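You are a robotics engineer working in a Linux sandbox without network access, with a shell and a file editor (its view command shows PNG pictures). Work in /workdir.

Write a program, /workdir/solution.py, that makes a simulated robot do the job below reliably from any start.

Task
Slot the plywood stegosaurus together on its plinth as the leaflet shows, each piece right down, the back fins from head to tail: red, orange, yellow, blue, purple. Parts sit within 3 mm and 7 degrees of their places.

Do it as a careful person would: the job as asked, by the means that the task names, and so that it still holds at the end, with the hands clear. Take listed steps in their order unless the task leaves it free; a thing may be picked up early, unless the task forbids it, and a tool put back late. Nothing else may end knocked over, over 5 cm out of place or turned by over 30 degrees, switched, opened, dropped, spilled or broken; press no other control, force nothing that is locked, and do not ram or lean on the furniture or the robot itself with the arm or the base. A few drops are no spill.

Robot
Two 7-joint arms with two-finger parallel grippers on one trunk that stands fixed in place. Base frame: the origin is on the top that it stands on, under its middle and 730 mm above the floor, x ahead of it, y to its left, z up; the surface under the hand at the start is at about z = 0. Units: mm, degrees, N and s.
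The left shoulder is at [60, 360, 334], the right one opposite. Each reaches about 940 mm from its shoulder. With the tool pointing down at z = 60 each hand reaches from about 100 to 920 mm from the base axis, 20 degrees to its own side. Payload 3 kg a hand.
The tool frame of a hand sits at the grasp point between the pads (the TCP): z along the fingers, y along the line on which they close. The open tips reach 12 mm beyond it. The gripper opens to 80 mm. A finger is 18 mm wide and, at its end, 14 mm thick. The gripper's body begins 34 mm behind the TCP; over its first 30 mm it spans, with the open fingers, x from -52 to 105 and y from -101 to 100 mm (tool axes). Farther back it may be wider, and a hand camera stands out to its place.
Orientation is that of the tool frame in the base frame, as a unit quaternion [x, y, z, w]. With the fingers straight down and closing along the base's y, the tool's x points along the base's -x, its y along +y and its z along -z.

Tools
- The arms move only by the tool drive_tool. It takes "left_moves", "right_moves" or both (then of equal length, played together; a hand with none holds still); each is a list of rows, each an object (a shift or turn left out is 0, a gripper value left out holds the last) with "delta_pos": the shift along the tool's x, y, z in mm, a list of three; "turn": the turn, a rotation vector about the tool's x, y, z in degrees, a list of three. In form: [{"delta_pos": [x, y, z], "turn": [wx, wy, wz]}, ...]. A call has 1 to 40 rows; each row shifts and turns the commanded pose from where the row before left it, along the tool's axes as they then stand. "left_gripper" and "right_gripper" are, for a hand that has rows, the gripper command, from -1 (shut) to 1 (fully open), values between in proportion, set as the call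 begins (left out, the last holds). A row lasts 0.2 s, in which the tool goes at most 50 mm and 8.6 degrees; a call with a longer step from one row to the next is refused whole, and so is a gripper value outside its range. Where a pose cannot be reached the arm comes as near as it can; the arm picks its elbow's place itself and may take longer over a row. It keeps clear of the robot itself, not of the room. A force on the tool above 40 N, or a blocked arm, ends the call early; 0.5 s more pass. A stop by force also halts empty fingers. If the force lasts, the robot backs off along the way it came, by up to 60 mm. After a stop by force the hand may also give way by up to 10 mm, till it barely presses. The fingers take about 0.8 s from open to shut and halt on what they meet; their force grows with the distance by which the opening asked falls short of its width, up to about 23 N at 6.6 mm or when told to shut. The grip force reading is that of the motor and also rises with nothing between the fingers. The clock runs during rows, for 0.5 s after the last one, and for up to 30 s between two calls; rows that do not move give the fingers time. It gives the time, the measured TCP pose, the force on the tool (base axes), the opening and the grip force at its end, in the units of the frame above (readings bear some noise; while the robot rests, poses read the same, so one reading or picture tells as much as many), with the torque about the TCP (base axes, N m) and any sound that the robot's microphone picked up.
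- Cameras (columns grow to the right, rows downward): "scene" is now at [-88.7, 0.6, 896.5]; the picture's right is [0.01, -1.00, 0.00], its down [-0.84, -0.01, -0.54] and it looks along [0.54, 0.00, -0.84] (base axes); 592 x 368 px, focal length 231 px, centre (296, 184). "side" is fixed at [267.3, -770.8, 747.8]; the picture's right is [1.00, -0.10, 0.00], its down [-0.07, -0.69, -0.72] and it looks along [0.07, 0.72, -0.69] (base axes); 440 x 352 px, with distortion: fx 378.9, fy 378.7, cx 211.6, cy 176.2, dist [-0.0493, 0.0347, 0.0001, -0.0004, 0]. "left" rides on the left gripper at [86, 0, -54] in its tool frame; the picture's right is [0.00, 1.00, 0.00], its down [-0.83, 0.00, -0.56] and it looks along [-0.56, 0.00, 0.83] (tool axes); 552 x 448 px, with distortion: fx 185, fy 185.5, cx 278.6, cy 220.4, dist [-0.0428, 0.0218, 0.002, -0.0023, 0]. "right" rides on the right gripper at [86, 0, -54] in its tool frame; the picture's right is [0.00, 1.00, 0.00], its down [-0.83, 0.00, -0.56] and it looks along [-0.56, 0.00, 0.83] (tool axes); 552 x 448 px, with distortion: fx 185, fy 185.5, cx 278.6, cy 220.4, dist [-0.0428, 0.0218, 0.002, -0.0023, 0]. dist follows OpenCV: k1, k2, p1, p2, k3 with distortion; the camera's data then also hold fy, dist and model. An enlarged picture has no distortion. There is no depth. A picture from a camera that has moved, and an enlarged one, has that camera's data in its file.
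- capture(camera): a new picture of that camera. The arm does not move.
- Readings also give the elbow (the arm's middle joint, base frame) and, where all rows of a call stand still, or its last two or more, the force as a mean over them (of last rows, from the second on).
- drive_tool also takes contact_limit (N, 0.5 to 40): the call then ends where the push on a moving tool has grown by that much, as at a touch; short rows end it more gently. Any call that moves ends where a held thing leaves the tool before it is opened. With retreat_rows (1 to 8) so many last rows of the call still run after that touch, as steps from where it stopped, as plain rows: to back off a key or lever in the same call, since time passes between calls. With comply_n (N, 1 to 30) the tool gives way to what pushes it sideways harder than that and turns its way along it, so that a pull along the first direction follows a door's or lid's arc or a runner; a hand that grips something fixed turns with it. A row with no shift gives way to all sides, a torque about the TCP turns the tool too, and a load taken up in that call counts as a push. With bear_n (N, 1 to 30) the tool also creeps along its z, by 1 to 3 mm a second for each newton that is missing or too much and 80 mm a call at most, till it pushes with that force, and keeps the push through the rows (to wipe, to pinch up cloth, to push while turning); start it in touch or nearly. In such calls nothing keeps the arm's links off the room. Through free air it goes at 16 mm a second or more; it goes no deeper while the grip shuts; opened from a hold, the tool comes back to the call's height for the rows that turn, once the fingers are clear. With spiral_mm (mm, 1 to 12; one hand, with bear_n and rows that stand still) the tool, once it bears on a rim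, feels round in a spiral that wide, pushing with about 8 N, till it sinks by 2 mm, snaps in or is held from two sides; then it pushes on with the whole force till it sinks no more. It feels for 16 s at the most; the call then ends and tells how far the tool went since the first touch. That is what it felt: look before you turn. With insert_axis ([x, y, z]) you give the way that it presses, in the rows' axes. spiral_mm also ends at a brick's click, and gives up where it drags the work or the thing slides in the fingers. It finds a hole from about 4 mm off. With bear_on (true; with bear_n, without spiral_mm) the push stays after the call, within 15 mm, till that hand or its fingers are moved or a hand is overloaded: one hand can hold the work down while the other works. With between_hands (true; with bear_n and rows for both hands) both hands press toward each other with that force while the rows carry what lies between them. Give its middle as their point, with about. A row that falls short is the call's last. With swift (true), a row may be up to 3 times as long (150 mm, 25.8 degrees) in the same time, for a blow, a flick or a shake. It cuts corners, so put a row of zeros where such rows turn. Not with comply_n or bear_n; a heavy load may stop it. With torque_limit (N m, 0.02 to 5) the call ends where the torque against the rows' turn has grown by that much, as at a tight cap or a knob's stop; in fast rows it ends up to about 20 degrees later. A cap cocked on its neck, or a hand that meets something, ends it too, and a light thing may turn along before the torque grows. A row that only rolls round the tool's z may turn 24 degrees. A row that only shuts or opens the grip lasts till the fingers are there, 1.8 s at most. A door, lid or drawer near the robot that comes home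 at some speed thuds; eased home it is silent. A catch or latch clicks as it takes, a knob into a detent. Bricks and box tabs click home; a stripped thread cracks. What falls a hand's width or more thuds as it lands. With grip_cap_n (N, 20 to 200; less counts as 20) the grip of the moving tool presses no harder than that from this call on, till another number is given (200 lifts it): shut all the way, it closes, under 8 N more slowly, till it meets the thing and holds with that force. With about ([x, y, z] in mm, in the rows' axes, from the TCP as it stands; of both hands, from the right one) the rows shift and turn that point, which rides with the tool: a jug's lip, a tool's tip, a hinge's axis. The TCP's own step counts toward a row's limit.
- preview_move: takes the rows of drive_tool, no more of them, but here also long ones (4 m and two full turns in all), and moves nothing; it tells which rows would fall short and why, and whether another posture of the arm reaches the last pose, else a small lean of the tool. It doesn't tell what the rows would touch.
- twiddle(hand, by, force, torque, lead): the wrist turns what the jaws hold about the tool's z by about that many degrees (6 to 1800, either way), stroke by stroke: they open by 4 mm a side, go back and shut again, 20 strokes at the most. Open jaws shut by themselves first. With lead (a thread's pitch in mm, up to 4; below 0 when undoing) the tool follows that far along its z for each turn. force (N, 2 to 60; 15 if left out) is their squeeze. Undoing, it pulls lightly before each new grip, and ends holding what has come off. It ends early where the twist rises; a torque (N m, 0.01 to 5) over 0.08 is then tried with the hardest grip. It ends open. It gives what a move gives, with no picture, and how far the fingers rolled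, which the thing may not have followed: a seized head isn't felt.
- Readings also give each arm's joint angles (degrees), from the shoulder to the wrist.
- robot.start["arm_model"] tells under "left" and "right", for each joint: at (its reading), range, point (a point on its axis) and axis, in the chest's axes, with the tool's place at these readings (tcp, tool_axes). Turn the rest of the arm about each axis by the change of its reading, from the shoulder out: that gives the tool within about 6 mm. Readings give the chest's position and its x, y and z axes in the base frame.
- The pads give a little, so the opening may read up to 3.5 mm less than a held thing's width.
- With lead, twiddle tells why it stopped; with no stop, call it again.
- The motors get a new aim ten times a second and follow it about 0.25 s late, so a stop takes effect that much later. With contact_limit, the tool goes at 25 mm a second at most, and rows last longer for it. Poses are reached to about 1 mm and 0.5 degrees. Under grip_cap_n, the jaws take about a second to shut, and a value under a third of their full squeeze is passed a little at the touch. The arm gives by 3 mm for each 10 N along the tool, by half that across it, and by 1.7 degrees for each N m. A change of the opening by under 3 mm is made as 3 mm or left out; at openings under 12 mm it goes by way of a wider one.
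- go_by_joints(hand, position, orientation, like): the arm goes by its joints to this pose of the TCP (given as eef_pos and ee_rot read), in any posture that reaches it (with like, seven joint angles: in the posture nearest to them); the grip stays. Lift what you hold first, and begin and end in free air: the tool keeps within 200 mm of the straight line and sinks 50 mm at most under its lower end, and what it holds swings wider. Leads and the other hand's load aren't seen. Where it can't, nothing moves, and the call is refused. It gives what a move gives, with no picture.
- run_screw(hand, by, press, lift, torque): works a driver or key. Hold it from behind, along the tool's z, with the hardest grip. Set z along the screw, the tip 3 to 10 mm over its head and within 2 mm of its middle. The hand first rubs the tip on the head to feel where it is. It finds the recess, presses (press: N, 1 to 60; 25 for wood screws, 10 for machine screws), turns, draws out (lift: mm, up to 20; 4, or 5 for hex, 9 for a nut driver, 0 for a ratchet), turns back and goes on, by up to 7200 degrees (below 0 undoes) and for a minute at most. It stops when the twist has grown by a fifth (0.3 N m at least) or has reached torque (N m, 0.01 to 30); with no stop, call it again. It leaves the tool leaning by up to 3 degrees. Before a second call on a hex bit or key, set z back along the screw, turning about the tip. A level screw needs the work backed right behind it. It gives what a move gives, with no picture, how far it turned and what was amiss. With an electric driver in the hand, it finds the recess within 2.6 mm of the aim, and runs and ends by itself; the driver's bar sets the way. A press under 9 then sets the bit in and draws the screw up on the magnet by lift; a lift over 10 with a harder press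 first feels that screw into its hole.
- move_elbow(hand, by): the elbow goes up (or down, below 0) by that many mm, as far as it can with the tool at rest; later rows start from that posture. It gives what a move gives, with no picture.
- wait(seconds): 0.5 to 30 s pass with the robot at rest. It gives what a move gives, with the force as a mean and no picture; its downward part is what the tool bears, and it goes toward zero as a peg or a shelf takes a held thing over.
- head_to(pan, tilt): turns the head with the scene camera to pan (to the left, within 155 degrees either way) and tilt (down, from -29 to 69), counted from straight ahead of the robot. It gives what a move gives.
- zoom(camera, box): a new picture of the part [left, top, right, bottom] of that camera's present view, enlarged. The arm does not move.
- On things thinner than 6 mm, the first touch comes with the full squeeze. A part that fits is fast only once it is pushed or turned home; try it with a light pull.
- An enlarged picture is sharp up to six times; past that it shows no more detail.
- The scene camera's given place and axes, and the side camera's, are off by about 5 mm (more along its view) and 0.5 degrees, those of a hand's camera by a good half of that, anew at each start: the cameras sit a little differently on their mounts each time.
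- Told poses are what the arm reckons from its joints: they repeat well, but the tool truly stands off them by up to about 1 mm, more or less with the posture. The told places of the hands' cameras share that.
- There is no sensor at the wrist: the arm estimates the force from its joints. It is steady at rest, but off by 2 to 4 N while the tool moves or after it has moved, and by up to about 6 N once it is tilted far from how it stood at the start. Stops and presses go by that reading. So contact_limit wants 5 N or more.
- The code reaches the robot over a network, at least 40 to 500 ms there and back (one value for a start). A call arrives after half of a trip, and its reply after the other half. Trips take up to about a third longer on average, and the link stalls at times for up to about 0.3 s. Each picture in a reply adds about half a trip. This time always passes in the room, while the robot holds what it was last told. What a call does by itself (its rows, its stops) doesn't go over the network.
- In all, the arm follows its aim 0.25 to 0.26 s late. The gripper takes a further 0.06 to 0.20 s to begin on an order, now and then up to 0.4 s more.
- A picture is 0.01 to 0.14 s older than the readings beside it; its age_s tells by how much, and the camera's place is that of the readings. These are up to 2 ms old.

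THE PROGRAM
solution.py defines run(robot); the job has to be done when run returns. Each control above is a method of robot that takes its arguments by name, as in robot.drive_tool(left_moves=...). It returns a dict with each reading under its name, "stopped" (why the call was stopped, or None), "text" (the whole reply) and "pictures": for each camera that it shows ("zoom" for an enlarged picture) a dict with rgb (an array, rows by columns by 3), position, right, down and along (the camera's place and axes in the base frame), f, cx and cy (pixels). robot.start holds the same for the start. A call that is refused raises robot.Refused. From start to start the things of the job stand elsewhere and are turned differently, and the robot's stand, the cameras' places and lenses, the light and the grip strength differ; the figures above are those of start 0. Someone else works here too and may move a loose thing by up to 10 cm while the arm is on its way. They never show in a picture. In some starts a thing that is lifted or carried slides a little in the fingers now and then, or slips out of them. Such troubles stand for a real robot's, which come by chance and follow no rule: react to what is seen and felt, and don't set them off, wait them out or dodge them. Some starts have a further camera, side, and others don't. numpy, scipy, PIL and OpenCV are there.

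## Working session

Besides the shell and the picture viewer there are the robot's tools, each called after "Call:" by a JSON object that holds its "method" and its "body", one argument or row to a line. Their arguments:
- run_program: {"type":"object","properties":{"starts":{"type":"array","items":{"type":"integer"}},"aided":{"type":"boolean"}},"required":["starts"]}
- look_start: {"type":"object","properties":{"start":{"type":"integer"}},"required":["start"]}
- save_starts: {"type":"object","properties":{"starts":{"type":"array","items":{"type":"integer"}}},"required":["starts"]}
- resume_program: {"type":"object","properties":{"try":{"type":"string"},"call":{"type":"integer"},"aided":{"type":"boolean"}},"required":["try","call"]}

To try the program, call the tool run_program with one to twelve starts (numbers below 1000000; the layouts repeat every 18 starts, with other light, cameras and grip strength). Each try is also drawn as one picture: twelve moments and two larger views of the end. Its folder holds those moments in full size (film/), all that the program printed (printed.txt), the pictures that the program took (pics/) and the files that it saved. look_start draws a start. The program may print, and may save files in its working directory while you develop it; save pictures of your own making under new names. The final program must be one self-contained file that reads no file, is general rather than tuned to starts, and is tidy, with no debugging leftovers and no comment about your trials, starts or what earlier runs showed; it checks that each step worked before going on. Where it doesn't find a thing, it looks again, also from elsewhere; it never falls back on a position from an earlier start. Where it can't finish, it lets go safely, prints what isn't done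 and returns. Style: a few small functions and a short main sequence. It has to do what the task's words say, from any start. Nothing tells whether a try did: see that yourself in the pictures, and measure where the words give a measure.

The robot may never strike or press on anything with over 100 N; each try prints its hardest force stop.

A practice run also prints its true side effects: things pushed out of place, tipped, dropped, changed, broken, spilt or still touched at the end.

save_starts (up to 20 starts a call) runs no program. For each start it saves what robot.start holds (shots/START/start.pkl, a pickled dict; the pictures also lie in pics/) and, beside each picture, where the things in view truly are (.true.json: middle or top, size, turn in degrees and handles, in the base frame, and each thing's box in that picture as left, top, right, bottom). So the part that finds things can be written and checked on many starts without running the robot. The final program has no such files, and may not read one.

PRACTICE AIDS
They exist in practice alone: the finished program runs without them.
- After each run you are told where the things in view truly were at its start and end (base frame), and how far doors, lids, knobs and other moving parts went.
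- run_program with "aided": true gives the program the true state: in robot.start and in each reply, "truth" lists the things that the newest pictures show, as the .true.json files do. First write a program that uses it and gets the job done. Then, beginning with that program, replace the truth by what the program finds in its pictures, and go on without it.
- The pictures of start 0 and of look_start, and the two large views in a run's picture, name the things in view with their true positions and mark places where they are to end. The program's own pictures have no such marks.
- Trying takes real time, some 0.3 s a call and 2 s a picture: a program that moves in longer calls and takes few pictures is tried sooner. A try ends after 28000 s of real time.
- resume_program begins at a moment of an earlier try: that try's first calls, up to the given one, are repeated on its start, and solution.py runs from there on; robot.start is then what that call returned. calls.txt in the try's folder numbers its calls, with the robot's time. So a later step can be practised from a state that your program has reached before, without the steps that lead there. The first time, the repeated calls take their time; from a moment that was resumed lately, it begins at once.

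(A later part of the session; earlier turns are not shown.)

View /workdir/pics/m.png

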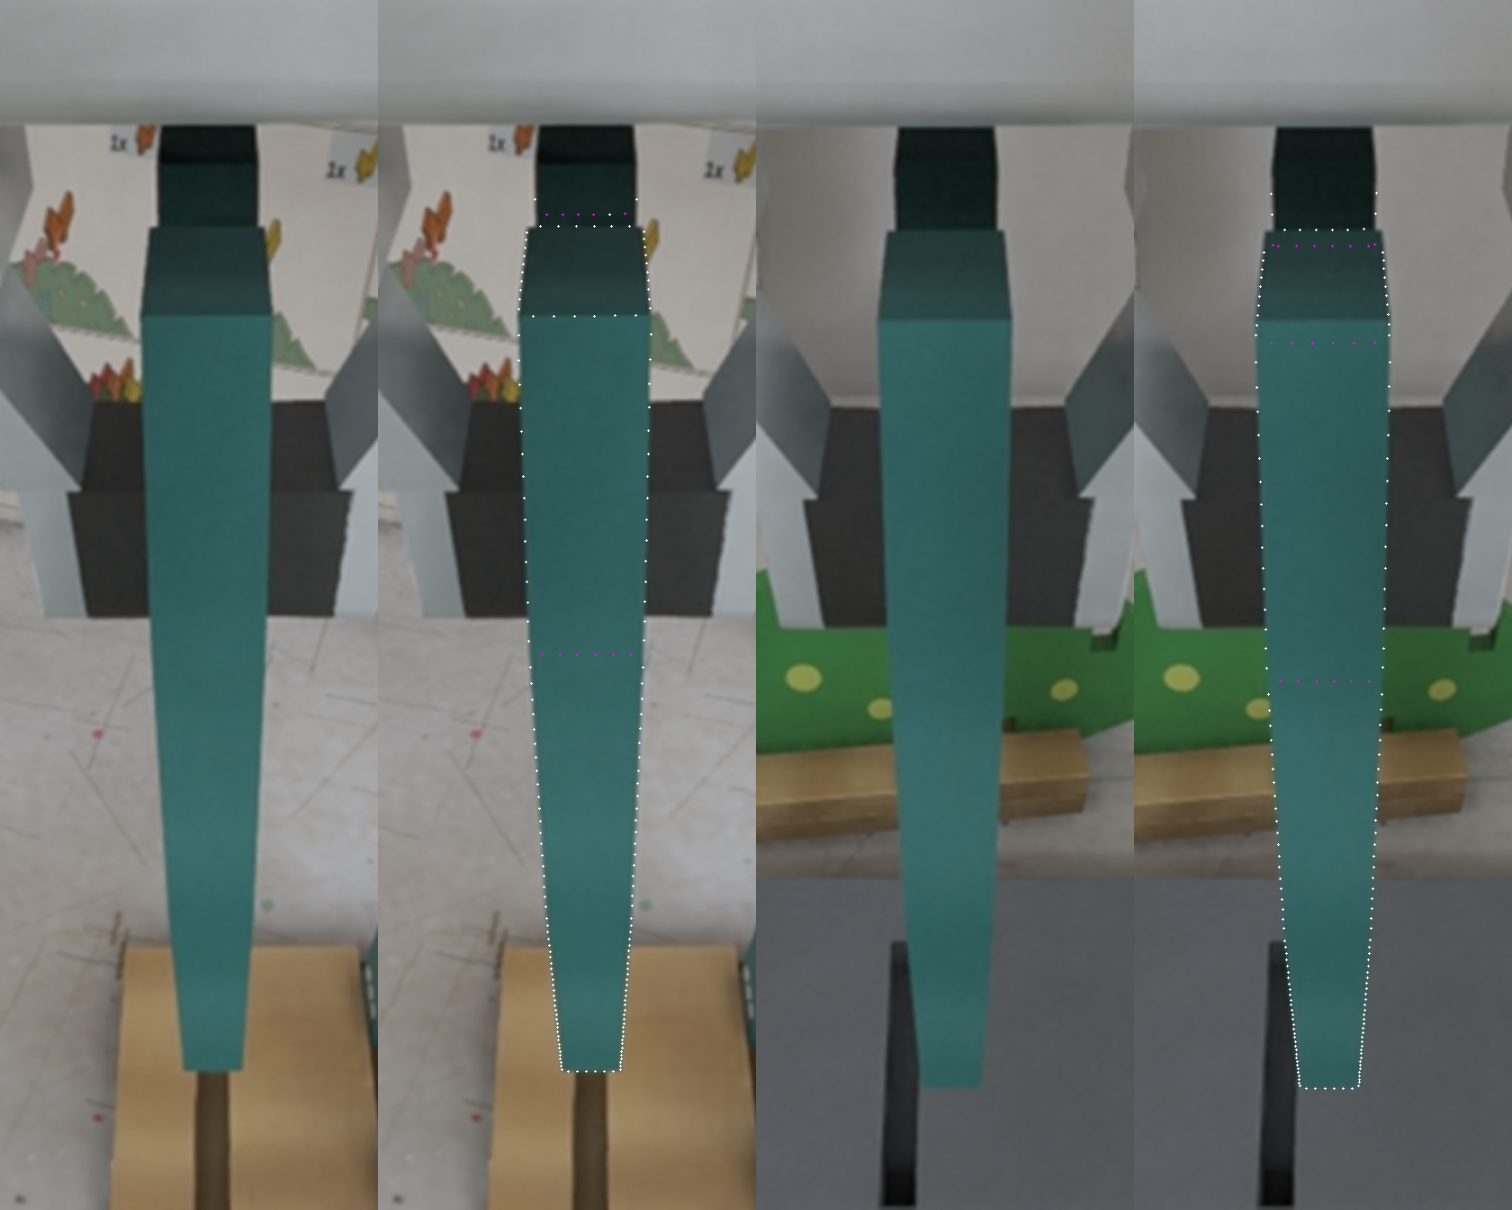

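```bash
cd /workdir && ls && ls dev && cat dev/build.sh && cat dev/p1_geometry.py
```

```text
dev
pics
runs
shots
solution.py
start0
base.py
build.sh
geo.py
kin.py
lib.py
mont.py
mounts.pkl
p0_debug.py
p1_geometry.py
p2_vision.py
p3_arm.py
p4_exp.py
p4_work.py
pm.py
rect.py
t_bundle.py
t_col.py
t_hand.py
t_k.py
t_mask.py
t_pad.py
t_plan.py
t_survey.py
v6.py
cd /workdir; cat dev/p1_geometry.py dev/p2_vision.py dev/p3_arm.py dev/p4_work.py dev/p0_debug.py > solution.py; python -c "import ast;ast.parse(open('solution.py').read())"
"""Slots the plywood stegosaurus together: legs, body, then the fins from head to tail.

Every piece is a flat outline 9 mm thick. Its pose is found by laying that outline over
the pictures, in the rack, in the fingers and on the model. Poses are 4 x 4 matrices.
"""
import cv2
import numpy as np
from scipy.spatial.transform import Rotation


class Trouble(Exception):
    """A step did not work out."""


# ---------------------------------------------------------------- poses

def shift(x=0.0, y=0.0, z=0.0):
    pose = np.eye(4)
    pose[:3, 3] = x, y, z
    return pose


def turn(x=0.0, y=0.0, z=0.0):
    """The turn by a rotation vector in degrees."""
    pose = np.eye(4)
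    pose[:3, :3] = Rotation.from_rotvec([x, y, z], degrees=True).as_matrix()
    return pose


inv = np.linalg.inv
norm = np.linalg.norm


def put(pose, points):
    return np.asarray(points) @ pose[:3, :3].T + pose[:3, 3]


def offset(a, b):
    """The shift and the rotation vector that lead from pose a to pose b, in a's axes."""
    step = inv(a) @ b
    return step[:3, 3], Rotation.from_matrix(step[:3, :3]).as_rotvec(degrees=True)


def near(a, b, mm, degrees):
    moved, turned = offset(a, b)
    return norm(moved) < mm and norm(turned) < degrees


def yaw_of(pose):
    return np.degrees(np.arctan2(pose[1, 0], pose[0, 0]))


def raised(pose, mm):
    return shift(z=mm) @ pose


# ---------------------------------------------------------------- shapes

class Solid:
    """A counter-clockwise outline in x and z, drawn out to y = -half and y = half."""

    def __init__(self, outline, half=4.5, colour=None, spacing=1.5, grooves=()):
        self.outline = np.array(outline, float)
        self.half, self.colour = half, colour
        self.sides = np.roll(self.outline, -1, 0) - self.outline
        x, z = self.outline.T
        self.corners = np.array([np.c_[x, np.full(len(x), y), z] for y in (-half, half)])
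        self.normals = np.c_[self.sides[:, 1], 0 * x, -self.sides[:, 0]] / norm(self.sides, axis=1)[:, None]
        self.height = z.max()
        self.middle = np.array([0, 0, self.height / 2])
        self.radius = norm(self.corners - self.middle, axis=2).max()
        self.samples = np.concatenate([sample_edge(*edge, spacing) for edge in self._edges(grooves)])
        self.patches = np.array(list(self._patches()))

    def _edges(self, grooves):
        """Each edge as its two ends and the normals of the two faces that meet in it."""
        for i, normal in enumerate(self.normals):
            for rim, y in zip(self.corners, (-1, 1)):
                yield rim[i], rim[(i + 1) % len(rim)], normal, (0, y, 0)
            yield *self.corners[:, i], normal, self.normals[i - 1]
        for rim in np.array(grooves, float):
            for a, b in zip(rim, np.roll(rim, -1, 0)):
                yield a, b, (0, 0, 1), np.cross((0, 0, 1), b - a) / norm(b - a)

    def _patches(self):
        """Bits of the surface, each as a point and its normal times its area."""
        contour = self.outline.astype(np.float32)
        cell = np.sqrt(cv2.contourArea(contour) / 50)
        low, high = self.outline.min(0) + cell / 2, self.outline.max(0)
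        for x in np.arange(low[0], high[0], cell):
            for z in np.arange(low[1], high[1], cell):
                if cv2.pointPolygonTest(contour, (x, z), False) > 0:
                    yield from (((x, s * self.half, z), (0, s * cell ** 2, 0)) for s in (-1, 1))
        across = max(2, round(2 * self.half / cell))
        for (x, z), side, normal in zip(self.outline, self.sides, self.normals):
            count = round(norm(side) / cell)
            for t in (np.arange(count) + 0.5) / max(count, 1):
                for y in self.half * ((2 * np.arange(across) + 1) / across - 1):
                    yield (x + t * side[0], y, z + t * side[1]), normal * norm(side) * 2 * self.half / count / across

    def hides(self, points, eye):
        """Which of the points it hides from the eye, both in its own frame."""
        ray = eye - points
        rise = np.where(abs(ray[:, 1:2]) < 1e-9, 1e-9, ray[:, 1:2])
        span = np.sort(([-self.half, self.half] - points[:, 1:2]) / rise, axis=1).clip(0, 1)
        flat = ray[:, None, ::2]
        to_corner = self.outline - points[:, None, ::2]
        scale = cross2(flat, self.sides) + 1e-12
        on_ray, on_side = cross2(to_corner, self.sides) / scale, cross2(to_corner, flat) / scale
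        crossed = (on_side >= 0) & (on_side < 1) & (on_ray > span[:, :1])
        entered = (crossed & (on_ray < span[:, 1:])).any(1) | (crossed.sum(1) % 2 == 1)
        return entered & (span[:, 1] > span[:, 0])


def sample_edge(a, b, first, second, spacing):
    length = norm(b - a)
    count = max(2, round(length / spacing))
    along = (np.arange(count) + 0.75) / (count + 0.5)
    return [(a + t * (b - a), (b - a) / length, first, second) for t in along]


def cross2(a, b):
    return a[..., 0] * b[..., 1] - a[..., 1] * b[..., 0]


def mirrored(half):
    return half + [(-x, z) for x, z in half[::-1] if x]


def notch(x, bottom, mouth):
    """A 9.7 mm slot with an eased mouth, cut down from above or up from below."""
    s = np.sign(mouth - bottom)
    wall = [(6.85, mouth), (4.85, mouth - 3 * s), (4.85, bottom)]
    return [(x + s * u, z) for u, z in mirrored(wall)]


def fin(colour, scale):
    lobe = [(scale * x, 14 + scale * z) for x, z in ((38.1, 22.4), (28, 53.7), (7.7, 33.4), (0, 17.9))]
    return Solid(notch(0, 14, 0) + mirrored([(19, 0), (20, 14)] + lobe), colour=colour)


FIN_SCALES = {'red': 0.7, 'orange': 0.86, 'yellow': 1.0, 'blue': 0.93, 'purple': 0.77}
BACK_SLOTS = [(-84, 49, 65), (-42, 68, 84), (0, 74, 90), (42, 68, 84), (84, 49, 65)]
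BACK = [notch(*slot) for slot in BACK_SLOTS]
LEG = Solid(mirrored([(8, 50), (17, 38), (17, 0), (38.5, 0), (40, 1.5), (40, 50), (34, 80), (22, 99),
                      (6.85, 99), (4.85, 96), (4.85, 79)]), colour='teal')
BODY = Solid([(-165, 17), (-158, 9), (-105, 13), (-75, 0), *notch(-50, 20, 0), *notch(50, 20, 0), (75, 0),
              (105, 14), (140, 25), (170, 44), (135, 41), (108, 51), *BACK[4], (63, 77), *BACK[3], (21, 89),
              *BACK[2], (-21, 89), *BACK[1], (-63, 77), *BACK[0], (-108, 51), (-128, 37), (-160, 28)],
             colour='green', spacing=2)
PLINTH = Solid([(-120, 0), (120, 0), (120, 30), (-120, 30)], half=65, colour='slate', spacing=2.5,
               grooves=[[(x - 4.87, -40.5, 30), (x + 4.87, -40.5, 30), (x + 4.87, 40.5, 30), (x - 4.87, 40.5, 30)]
                        for x in (-50, 50)])
PADS = Solid([(-9, -5.9), (9, -5.9), (9, 8.95), (-9, 8.95)], half=49.5, colour='slate', spacing=0.4)
PADS.samples = np.array([(p, along, *normals) for p, along, *normals in PADS.samples
                         if (42 < abs(p[1]) < 47.5 and p[0] * p[2] > 0) or (abs(along[2]) and -4.5 < p[2] < 7)])
FINGER = Solid([(0.3, -7), (8, -36), (30, -36), (30, -22), (16, -4), (16, 13), (0.3, 13)], half=10, spacing=50)
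PALM = Solid([(-19, -100), (19, -100), (19, -33), (-19, -33)], half=102, spacing=50)

SOLIDS = {'front legs': LEG, 'hind legs': LEG, 'body': BODY, **{c: fin(c, k) for c, k in FIN_SCALES.items()}}
LEG_FLOOR = 16
BODY_FLOOR = LEG_FLOOR + 79 - 20
SEATS = {'front legs': shift(-50, 0, LEG_FLOOR) @ turn(z=90), 'hind legs': shift(50, 0, LEG_FLOOR) @ turn(z=90),
         'body': shift(z=BODY_FLOOR),
         **{c: shift(x, 0, BODY_FLOOR + z - 14) @ turn(z=90) for c, (x, z, _) in zip(FIN_SCALES, BACK_SLOTS)}}
RACK_FLOOR, RACK_TOP = 12, 24
```

```bash
cd /workdir && cat dev/p2_vision.py
```

```text
# ---------------------------------------------------------------- vision

PAINTS = {'red': (2, 11, 0.45), 'orange': (22, 8, 0.64), 'yellow': (46, 11, 0.66), 'green': (104, 42, 0.28),
          'teal': (172, 22, 0.25), 'blue': (228, 12, 0.40), 'purple': (290, 42, 0.28)}


def frame_of(picture):
    pose = shift(*picture['position'])
    pose[:3, :3] = Rotation.from_matrix([picture[k] for k in ('right', 'down', 'along')]).as_matrix().T
    return pose


def white_of(picture):
    """The colour of the bare top and walls as this camera shows it."""
    pixels = picture['rgb'].reshape(-1, 3).astype(float)
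    low, high = pixels.min(1), pixels.max(1)
    pale = pixels[(low > np.percentile(low, 55)) & (high < 245) & (low > 0.6 * high)]
    return np.median(pale / pale.mean(1, keepdims=True), 0) * np.median(pale)


def lookup(image, spots):
    spots = spots.astype(np.float32)
    return cv2.remap(image, spots[..., 0], spots[..., 1], cv2.INTER_LINEAR)


class View:
    """A picture, the place it was taken from, and the solids known to stand in the way."""

    def __init__(self, picture, white, pose, blockers=()):
        self.pose, self.blockers = pose, list(blockers)
        self.focal, self.centre = picture['f'], np.array([picture['cx'], picture['cy']]) - 0.5
        self.image = cv2.GaussianBlur((picture['rgb'] / white).astype(np.float32), (0, 0), 0.7)
        self.size = np.array(self.image.shape[1::-1])
        self.hsv = cv2.cvtColor(cv2.GaussianBlur(self.image, (0, 0), 0.6), cv2.COLOR_RGB2HSV)
        self.masks = {}

    def project(self, points):
        local = put(inv(self.pose), points)
        return local[..., :2] / np.maximum(local[..., 2:], 1) * self.focal + self.centre

    def mask(self, colour):
        if colour not in self.masks:
            hue, saturation, value = cv2.split(self.hsv)
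            if colour == 'slate':
                red, _, blue = cv2.split(cv2.blur(self.image, (3, 3)))
                hit = (saturation * value < 0.15) & ((value < 0.45) | (value < 0.75) & (blue > 1.05 * red))
            else:
                middle, width, least = PAINTS[colour]
                hit = (abs((hue - middle + 180) % 360 - 180) < width) & (saturation > least) & (saturation * value > 0.04)
            self.masks[colour] = hit.astype(np.float32)
        return self.masks[colour]

    def shows(self, points, blockers=()):
        spots = self.project(points)
        shown = ((spots > 4) & (spots < self.size - 5)).all(1)
        for solid, pose in (*self.blockers, *blockers):
            back = inv(pose)
            shown[shown] = ~solid.hides(put(back, points[shown]), put(back, self.pose[:3, 3]))
        return shown


class Edges:
    """The edges of a solid at a pose, and where a view shows them within so many mm of there."""

    def __init__(self, view, solid, pose, reach, floor=-np.inf):
        eye = put(inv(pose), view.pose[:3, 3])
        points, along, first, second = solid.samples.transpose(1, 0, 2)
        facing = [np.sum((eye - points) * normal, 1) > 0 for normal in (first, second)]
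        outer = facing[0] != facing[1]
        keep = (outer | (facing[0] & (np.sum(first * second, 1) < 0.96))) & (put(pose, points)[:, 2] > floor)
        outside = put(pose, points + 0.1 * (first + second))
        keep[keep] = view.shows(outside[keep], [(solid, pose)])
        behind = eye + 4 * (points + 0.4 * (first + second) - eye)[keep]
        self.view, self.points, self.outer = view, points[keep], outer[keep] & ~solid.hides(behind, eye)
        self.scale = view.focal / norm(eye - self.points, axis=1)
        self.spots = view.project(put(pose, self.points))
        tangents = view.project(put(pose, self.points + 0.1 * along[keep])) - self.spots
        self.lengths = (norm(tangents, axis=1) / 0.1 / self.scale).clip(0, 1)
        self.normals = tangents[:, ::-1] * (1, -1) / (norm(tangents, axis=1)[:, None] + 1e-9)
        self.normals *= np.sign(np.sum((view.project(outside[keep]) - self.spots) * self.normals, 1))[:, None]
        self.weights = np.zeros(0)
        if keep.any():
            self.reach = float(np.clip(reach * np.median(self.scale), 1.5, 45))
            self._seek(view.mask(solid.colour))

    def _seek(self, mask):
        steps = np.arange(-np.ceil(self.reach) - 3, np.ceil(self.reach) + 3.1, 0.5)
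        lines = self.spots[:, None] + steps[:, None] * self.normals[:, None]
        aside = self.normals[:, None, ::-1] * (1, -1)
        profile = sum(lookup(self.view.image, lines + k * aside) for k in (-1.5, 0, 1.5)) / 3
        paint = lookup(mask, lines)
        slope = norm(profile[:, 6:-4] - profile[:, 4:-6], axis=2)
        before, top, after = slope[:, :-2], slope[:, 1:-1], slope[:, 2:]
        inner, outer = paint[:, 1:-11], paint[:, 11:-1]
        peaks = top * (top >= after) * (top > before) * inner
        likely = np.where(self.outer[:, None], 1 - 0.85 * outer, outer) * np.exp(-(steps[6:-6] / self.reach) ** 2)
        best = np.arange(len(top)), (np.sqrt(peaks) * likely).argmax(1)
        bend = np.minimum(before - 2 * top + after, -1e-6)[best]
        found = steps[6:-6][best[1]] + (0.25 * (before - after)[best] / bend).clip(-0.5, 0.5)
        self.credit = 1 - 0.5 * outer[best]
        self.spots = self.spots + found[:, None] * self.normals
        self.weights = ((peaks * (likely > 0.01))[best] / 0.08 - 0.15).clip(0, 1) * self.lengths

    def misses(self, pose):
        return np.sum((self.view.project(put(pose, self.points)) - self.spots) * self.normals, 1)

    def support(self, pose):
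        """The share of the outline that the picture bears out, in the direction where that is least."""
        close = (abs(self.misses(pose)) < 0.8 + 0.25 * self.scale) & (self.weights > 0.1 * self.lengths)
        angles = np.radians(np.arange(0, 180, 10))
        shares = (self.normals @ [np.cos(angles), np.sin(angles)]) ** 2 * (self.lengths * self.outer)[:, None]
        return ((close * self.credit @ shares + 2) / (shares.sum(0) + 2)).min() * min(1, close.sum() / 30)


def nudge(step):
    return shift(*step[:3]) @ turn(*step[3:])


def fit(views, solid, guess, spread, reach=4.0, floor=-np.inf, start=None):
    """The pose near the guess that lays the solid's edges on those seen, and its support.

    The spread tells how far the guess may be off: in mm along, and degrees about, the solid's axes.
    """
    pose, spread = guess if start is None else start, np.array(spread, float)
    for reach in np.maximum(reach * np.array([1, 0.7, 0.45, 0.25, 0.12, 0]), 0.5):
        seen = [edges for edges in (Edges(v, solid, pose, reach, floor) for v in views) if edges.weights.sum() > 5]
        if not seen:
            return guess, 0.0
        for _ in range(3):
            normal, pull = np.diag(spread ** -2), np.concatenate(offset(guess, pose)) / spread ** 2
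            for edges in seen:
                miss = edges.misses(pose)
                slope = np.array([edges.misses(pose @ nudge(step)) - miss for step in 0.01 * np.eye(6)]) / 0.01
                noise = 0.25 * edges.reach
                weights = edges.weights / (1 + (miss / noise) ** 2) / (2 * noise ** 2)
                normal, pull = normal + slope * weights @ slope.T, pull + slope @ (weights * miss)
            pose = pose @ nudge(-np.linalg.solve(normal, pull))
    return pose, max(edges.support(pose) for edges in seen)


def cover(view, solid, poses, floor):
    """For each pose, the solid's area in the picture that has its colour, less the rest of that area."""
    points, faces = solid.patches.transpose(1, 0, 2).astype(np.float32)
    local = (inv(view.pose) @ poses).astype(np.float32)
    spots = points @ local[:, :3, :3].transpose(0, 2, 1) + local[:, None, :3, 3]
    depth = np.maximum(spots[..., 2], 20)
    area = -np.einsum('mkj,mkj->mk', faces @ local[:, :3, :3].transpose(0, 2, 1), spots) / depth ** 3
    area *= (area > 0) & (poses[:, 2, :3] @ points.T + poses[:, 2, 3:] > floor)
    others = sum(view.mask(colour) for colour in PAINTS if colour != solid.colour)
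    worth = 2 * view.mask(solid.colour) - 1 + 0.6 * others
    return np.sum(area * lookup(worth, spots[..., :2] / depth[..., None] * view.focal + view.centre), 1)


def band(view, solid, poses, floor=None):
    """The same for a solid seen edge-on: how well its width, row by row, is that of the coloured band."""
    rows = np.arange(3, view.size[1] - 3, 5)
    local = inv(poses) @ view.pose
    across = (inv(view.pose) @ poses[0])[:3, 1]
    down = (rows - view.centre[1]) / view.focal
    rays = np.c_[-(across[1] * down + across[2]) / across[0], down, np.ones(len(rows))]
    columns = (rays[:, :1] + np.linspace(-0.16, 0.16, 321)) * view.focal + view.centre[0]
    seen = lookup(view.mask(solid.colour), np.stack([columns, rows[:, None] + 0 * columns], 2)).sum(1) / 1000
    flat = (rays @ local[:, :3, :3].transpose(0, 2, 1))[:, :, None, ::2].astype(np.float32)
    to_corner = (solid.outline - local[:, None, None, 0:3:2, 3]).astype(np.float32)
    scale = cross2(flat, solid.sides.astype(np.float32)) + 1e-9
    depth, on_side = cross2(to_corner, solid.sides) / scale, cross2(to_corner, flat) / scale
    width = 2 * solid.half / np.where((on_side >= 0) & (on_side < 1) & (depth > 0), depth, np.inf).min(2)
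    shown = (width > 0) | (seen > 0)
    return np.sum(shown / (1 + abs(width - seen) / 0.01), 1) / np.maximum(shown.sum(1), 1)


def search(view, solid, poses, spread, floor=-np.inf, rate=cover):
    """Fits the solid from the most promising of many poses; gives (pose, support), the best first."""
    if not len(poses):
        return []
    scores = np.concatenate([rate(view, solid, part, floor) for part in np.array_split(poses, len(poses) // 500 + 1)])
    marks = solid.radius * np.array([(0.7, 0, 0.7, 1 / solid.radius), (-0.7, 0, 0.7, 1 / solid.radius)])
    ends, found = poses @ marks.T, []
    while len(found) < 6 and scores.max() > 0:
        best = scores.argmax()
        found.append(fit([view], solid, poses[best], spread, max(4, solid.radius / 15), floor))
        scores[norm(ends - ends[best], axis=1).max(1) < 0.12 * solid.radius] = 0
    return sorted(found, key=lambda result: -result[1])


def placings(view, solid, stance, low, high, turns):
    """Poses of the solid in a stance all over a patch of the top, wherever its colour is near."""
    step = max(3, solid.radius / 20)
    x, y = np.meshgrid(np.arange(low[0], high[0], step), np.arange(low[1], high[1], step))
    core = put(stance, solid.middle)
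    places = np.stack([x, y, np.full(x.shape, core[2])], 2)
    size = int(12 * view.focal / norm(view.pose[:3, 3] - places.mean((0, 1)))) | 1
    places = places[lookup(cv2.blur(view.mask(solid.colour), (size, size)), view.project(places)) > 0.2]
    poses = np.array([turn(z=yaw) @ shift(*-core) @ stance for yaw in turns]) + np.zeros((len(places), 1, 4, 4))
    poses[:, :, :3, 3] += places[:, None]
    return poses.reshape(-1, 4, 4)


class Camera:
    """Takes enlarged pictures of chosen places, from the head or from a hand."""

    def __init__(self, robot, name, arm=None):
        self.robot, self.name, self.arm = robot, name, arm
        self.lens = robot.start['pictures'][name]
        self.white = white_of(self.lens)
        self.told = self.mount = inv(self.carrier()) @ frame_of(self.lens)

    def carrier(self):
        return self.arm.pose if self.arm else np.eye(4)

    def look(self, points=None, blockers=()):
        """A view of the points, or of everything."""
        size = np.array(self.lens['rgb'].shape[1::-1])
        low, high = 0 * size, size
        if points is not None:
            local = put(inv(self.carrier() @ self.mount), np.reshape(points, (-1, 3)))
            spots = local[:, :2] / np.maximum(local[:, 2:], 10) * self.lens['f'] + (self.lens['cx'], self.lens['cy'])
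            low, high = (spots.min(0) - 10).clip(0, size - 60), (spots.max(0) + 10).clip(60, size)
        picture = self.robot.zoom(camera=self.name, box=[int(v) for v in (*low, *high)])['pictures']['zoom']
        if self.arm:
            self.arm.pose = frame_of(picture) @ inv(self.told)
            fingers = [(FINGER, self.arm.pose @ turn(z=a) @ shift(self.arm.gap / 2)) for a in (90, -90)]
            blockers = [*blockers, *fingers, (PALM, self.arm.pose)]
        else:
            self.mount = frame_of(picture)
        return View(picture, self.white, self.carrier() @ self.mount, blockers)

    def calibrate(self):
        """Finds how the camera truly sits on the hand from how it shows the pads of the open fingers."""
        view = self.look(put(self.arm.pose, PADS.corners))
        view.blockers = []
        pads, support = fit([view], PADS, self.arm.pose, (3, 3, 3, 0.3, 0.05, 0.3), reach=6)
        if support > 0.6:
            self.mount = inv(pads) @ view.pose
        return support > 0.6
```

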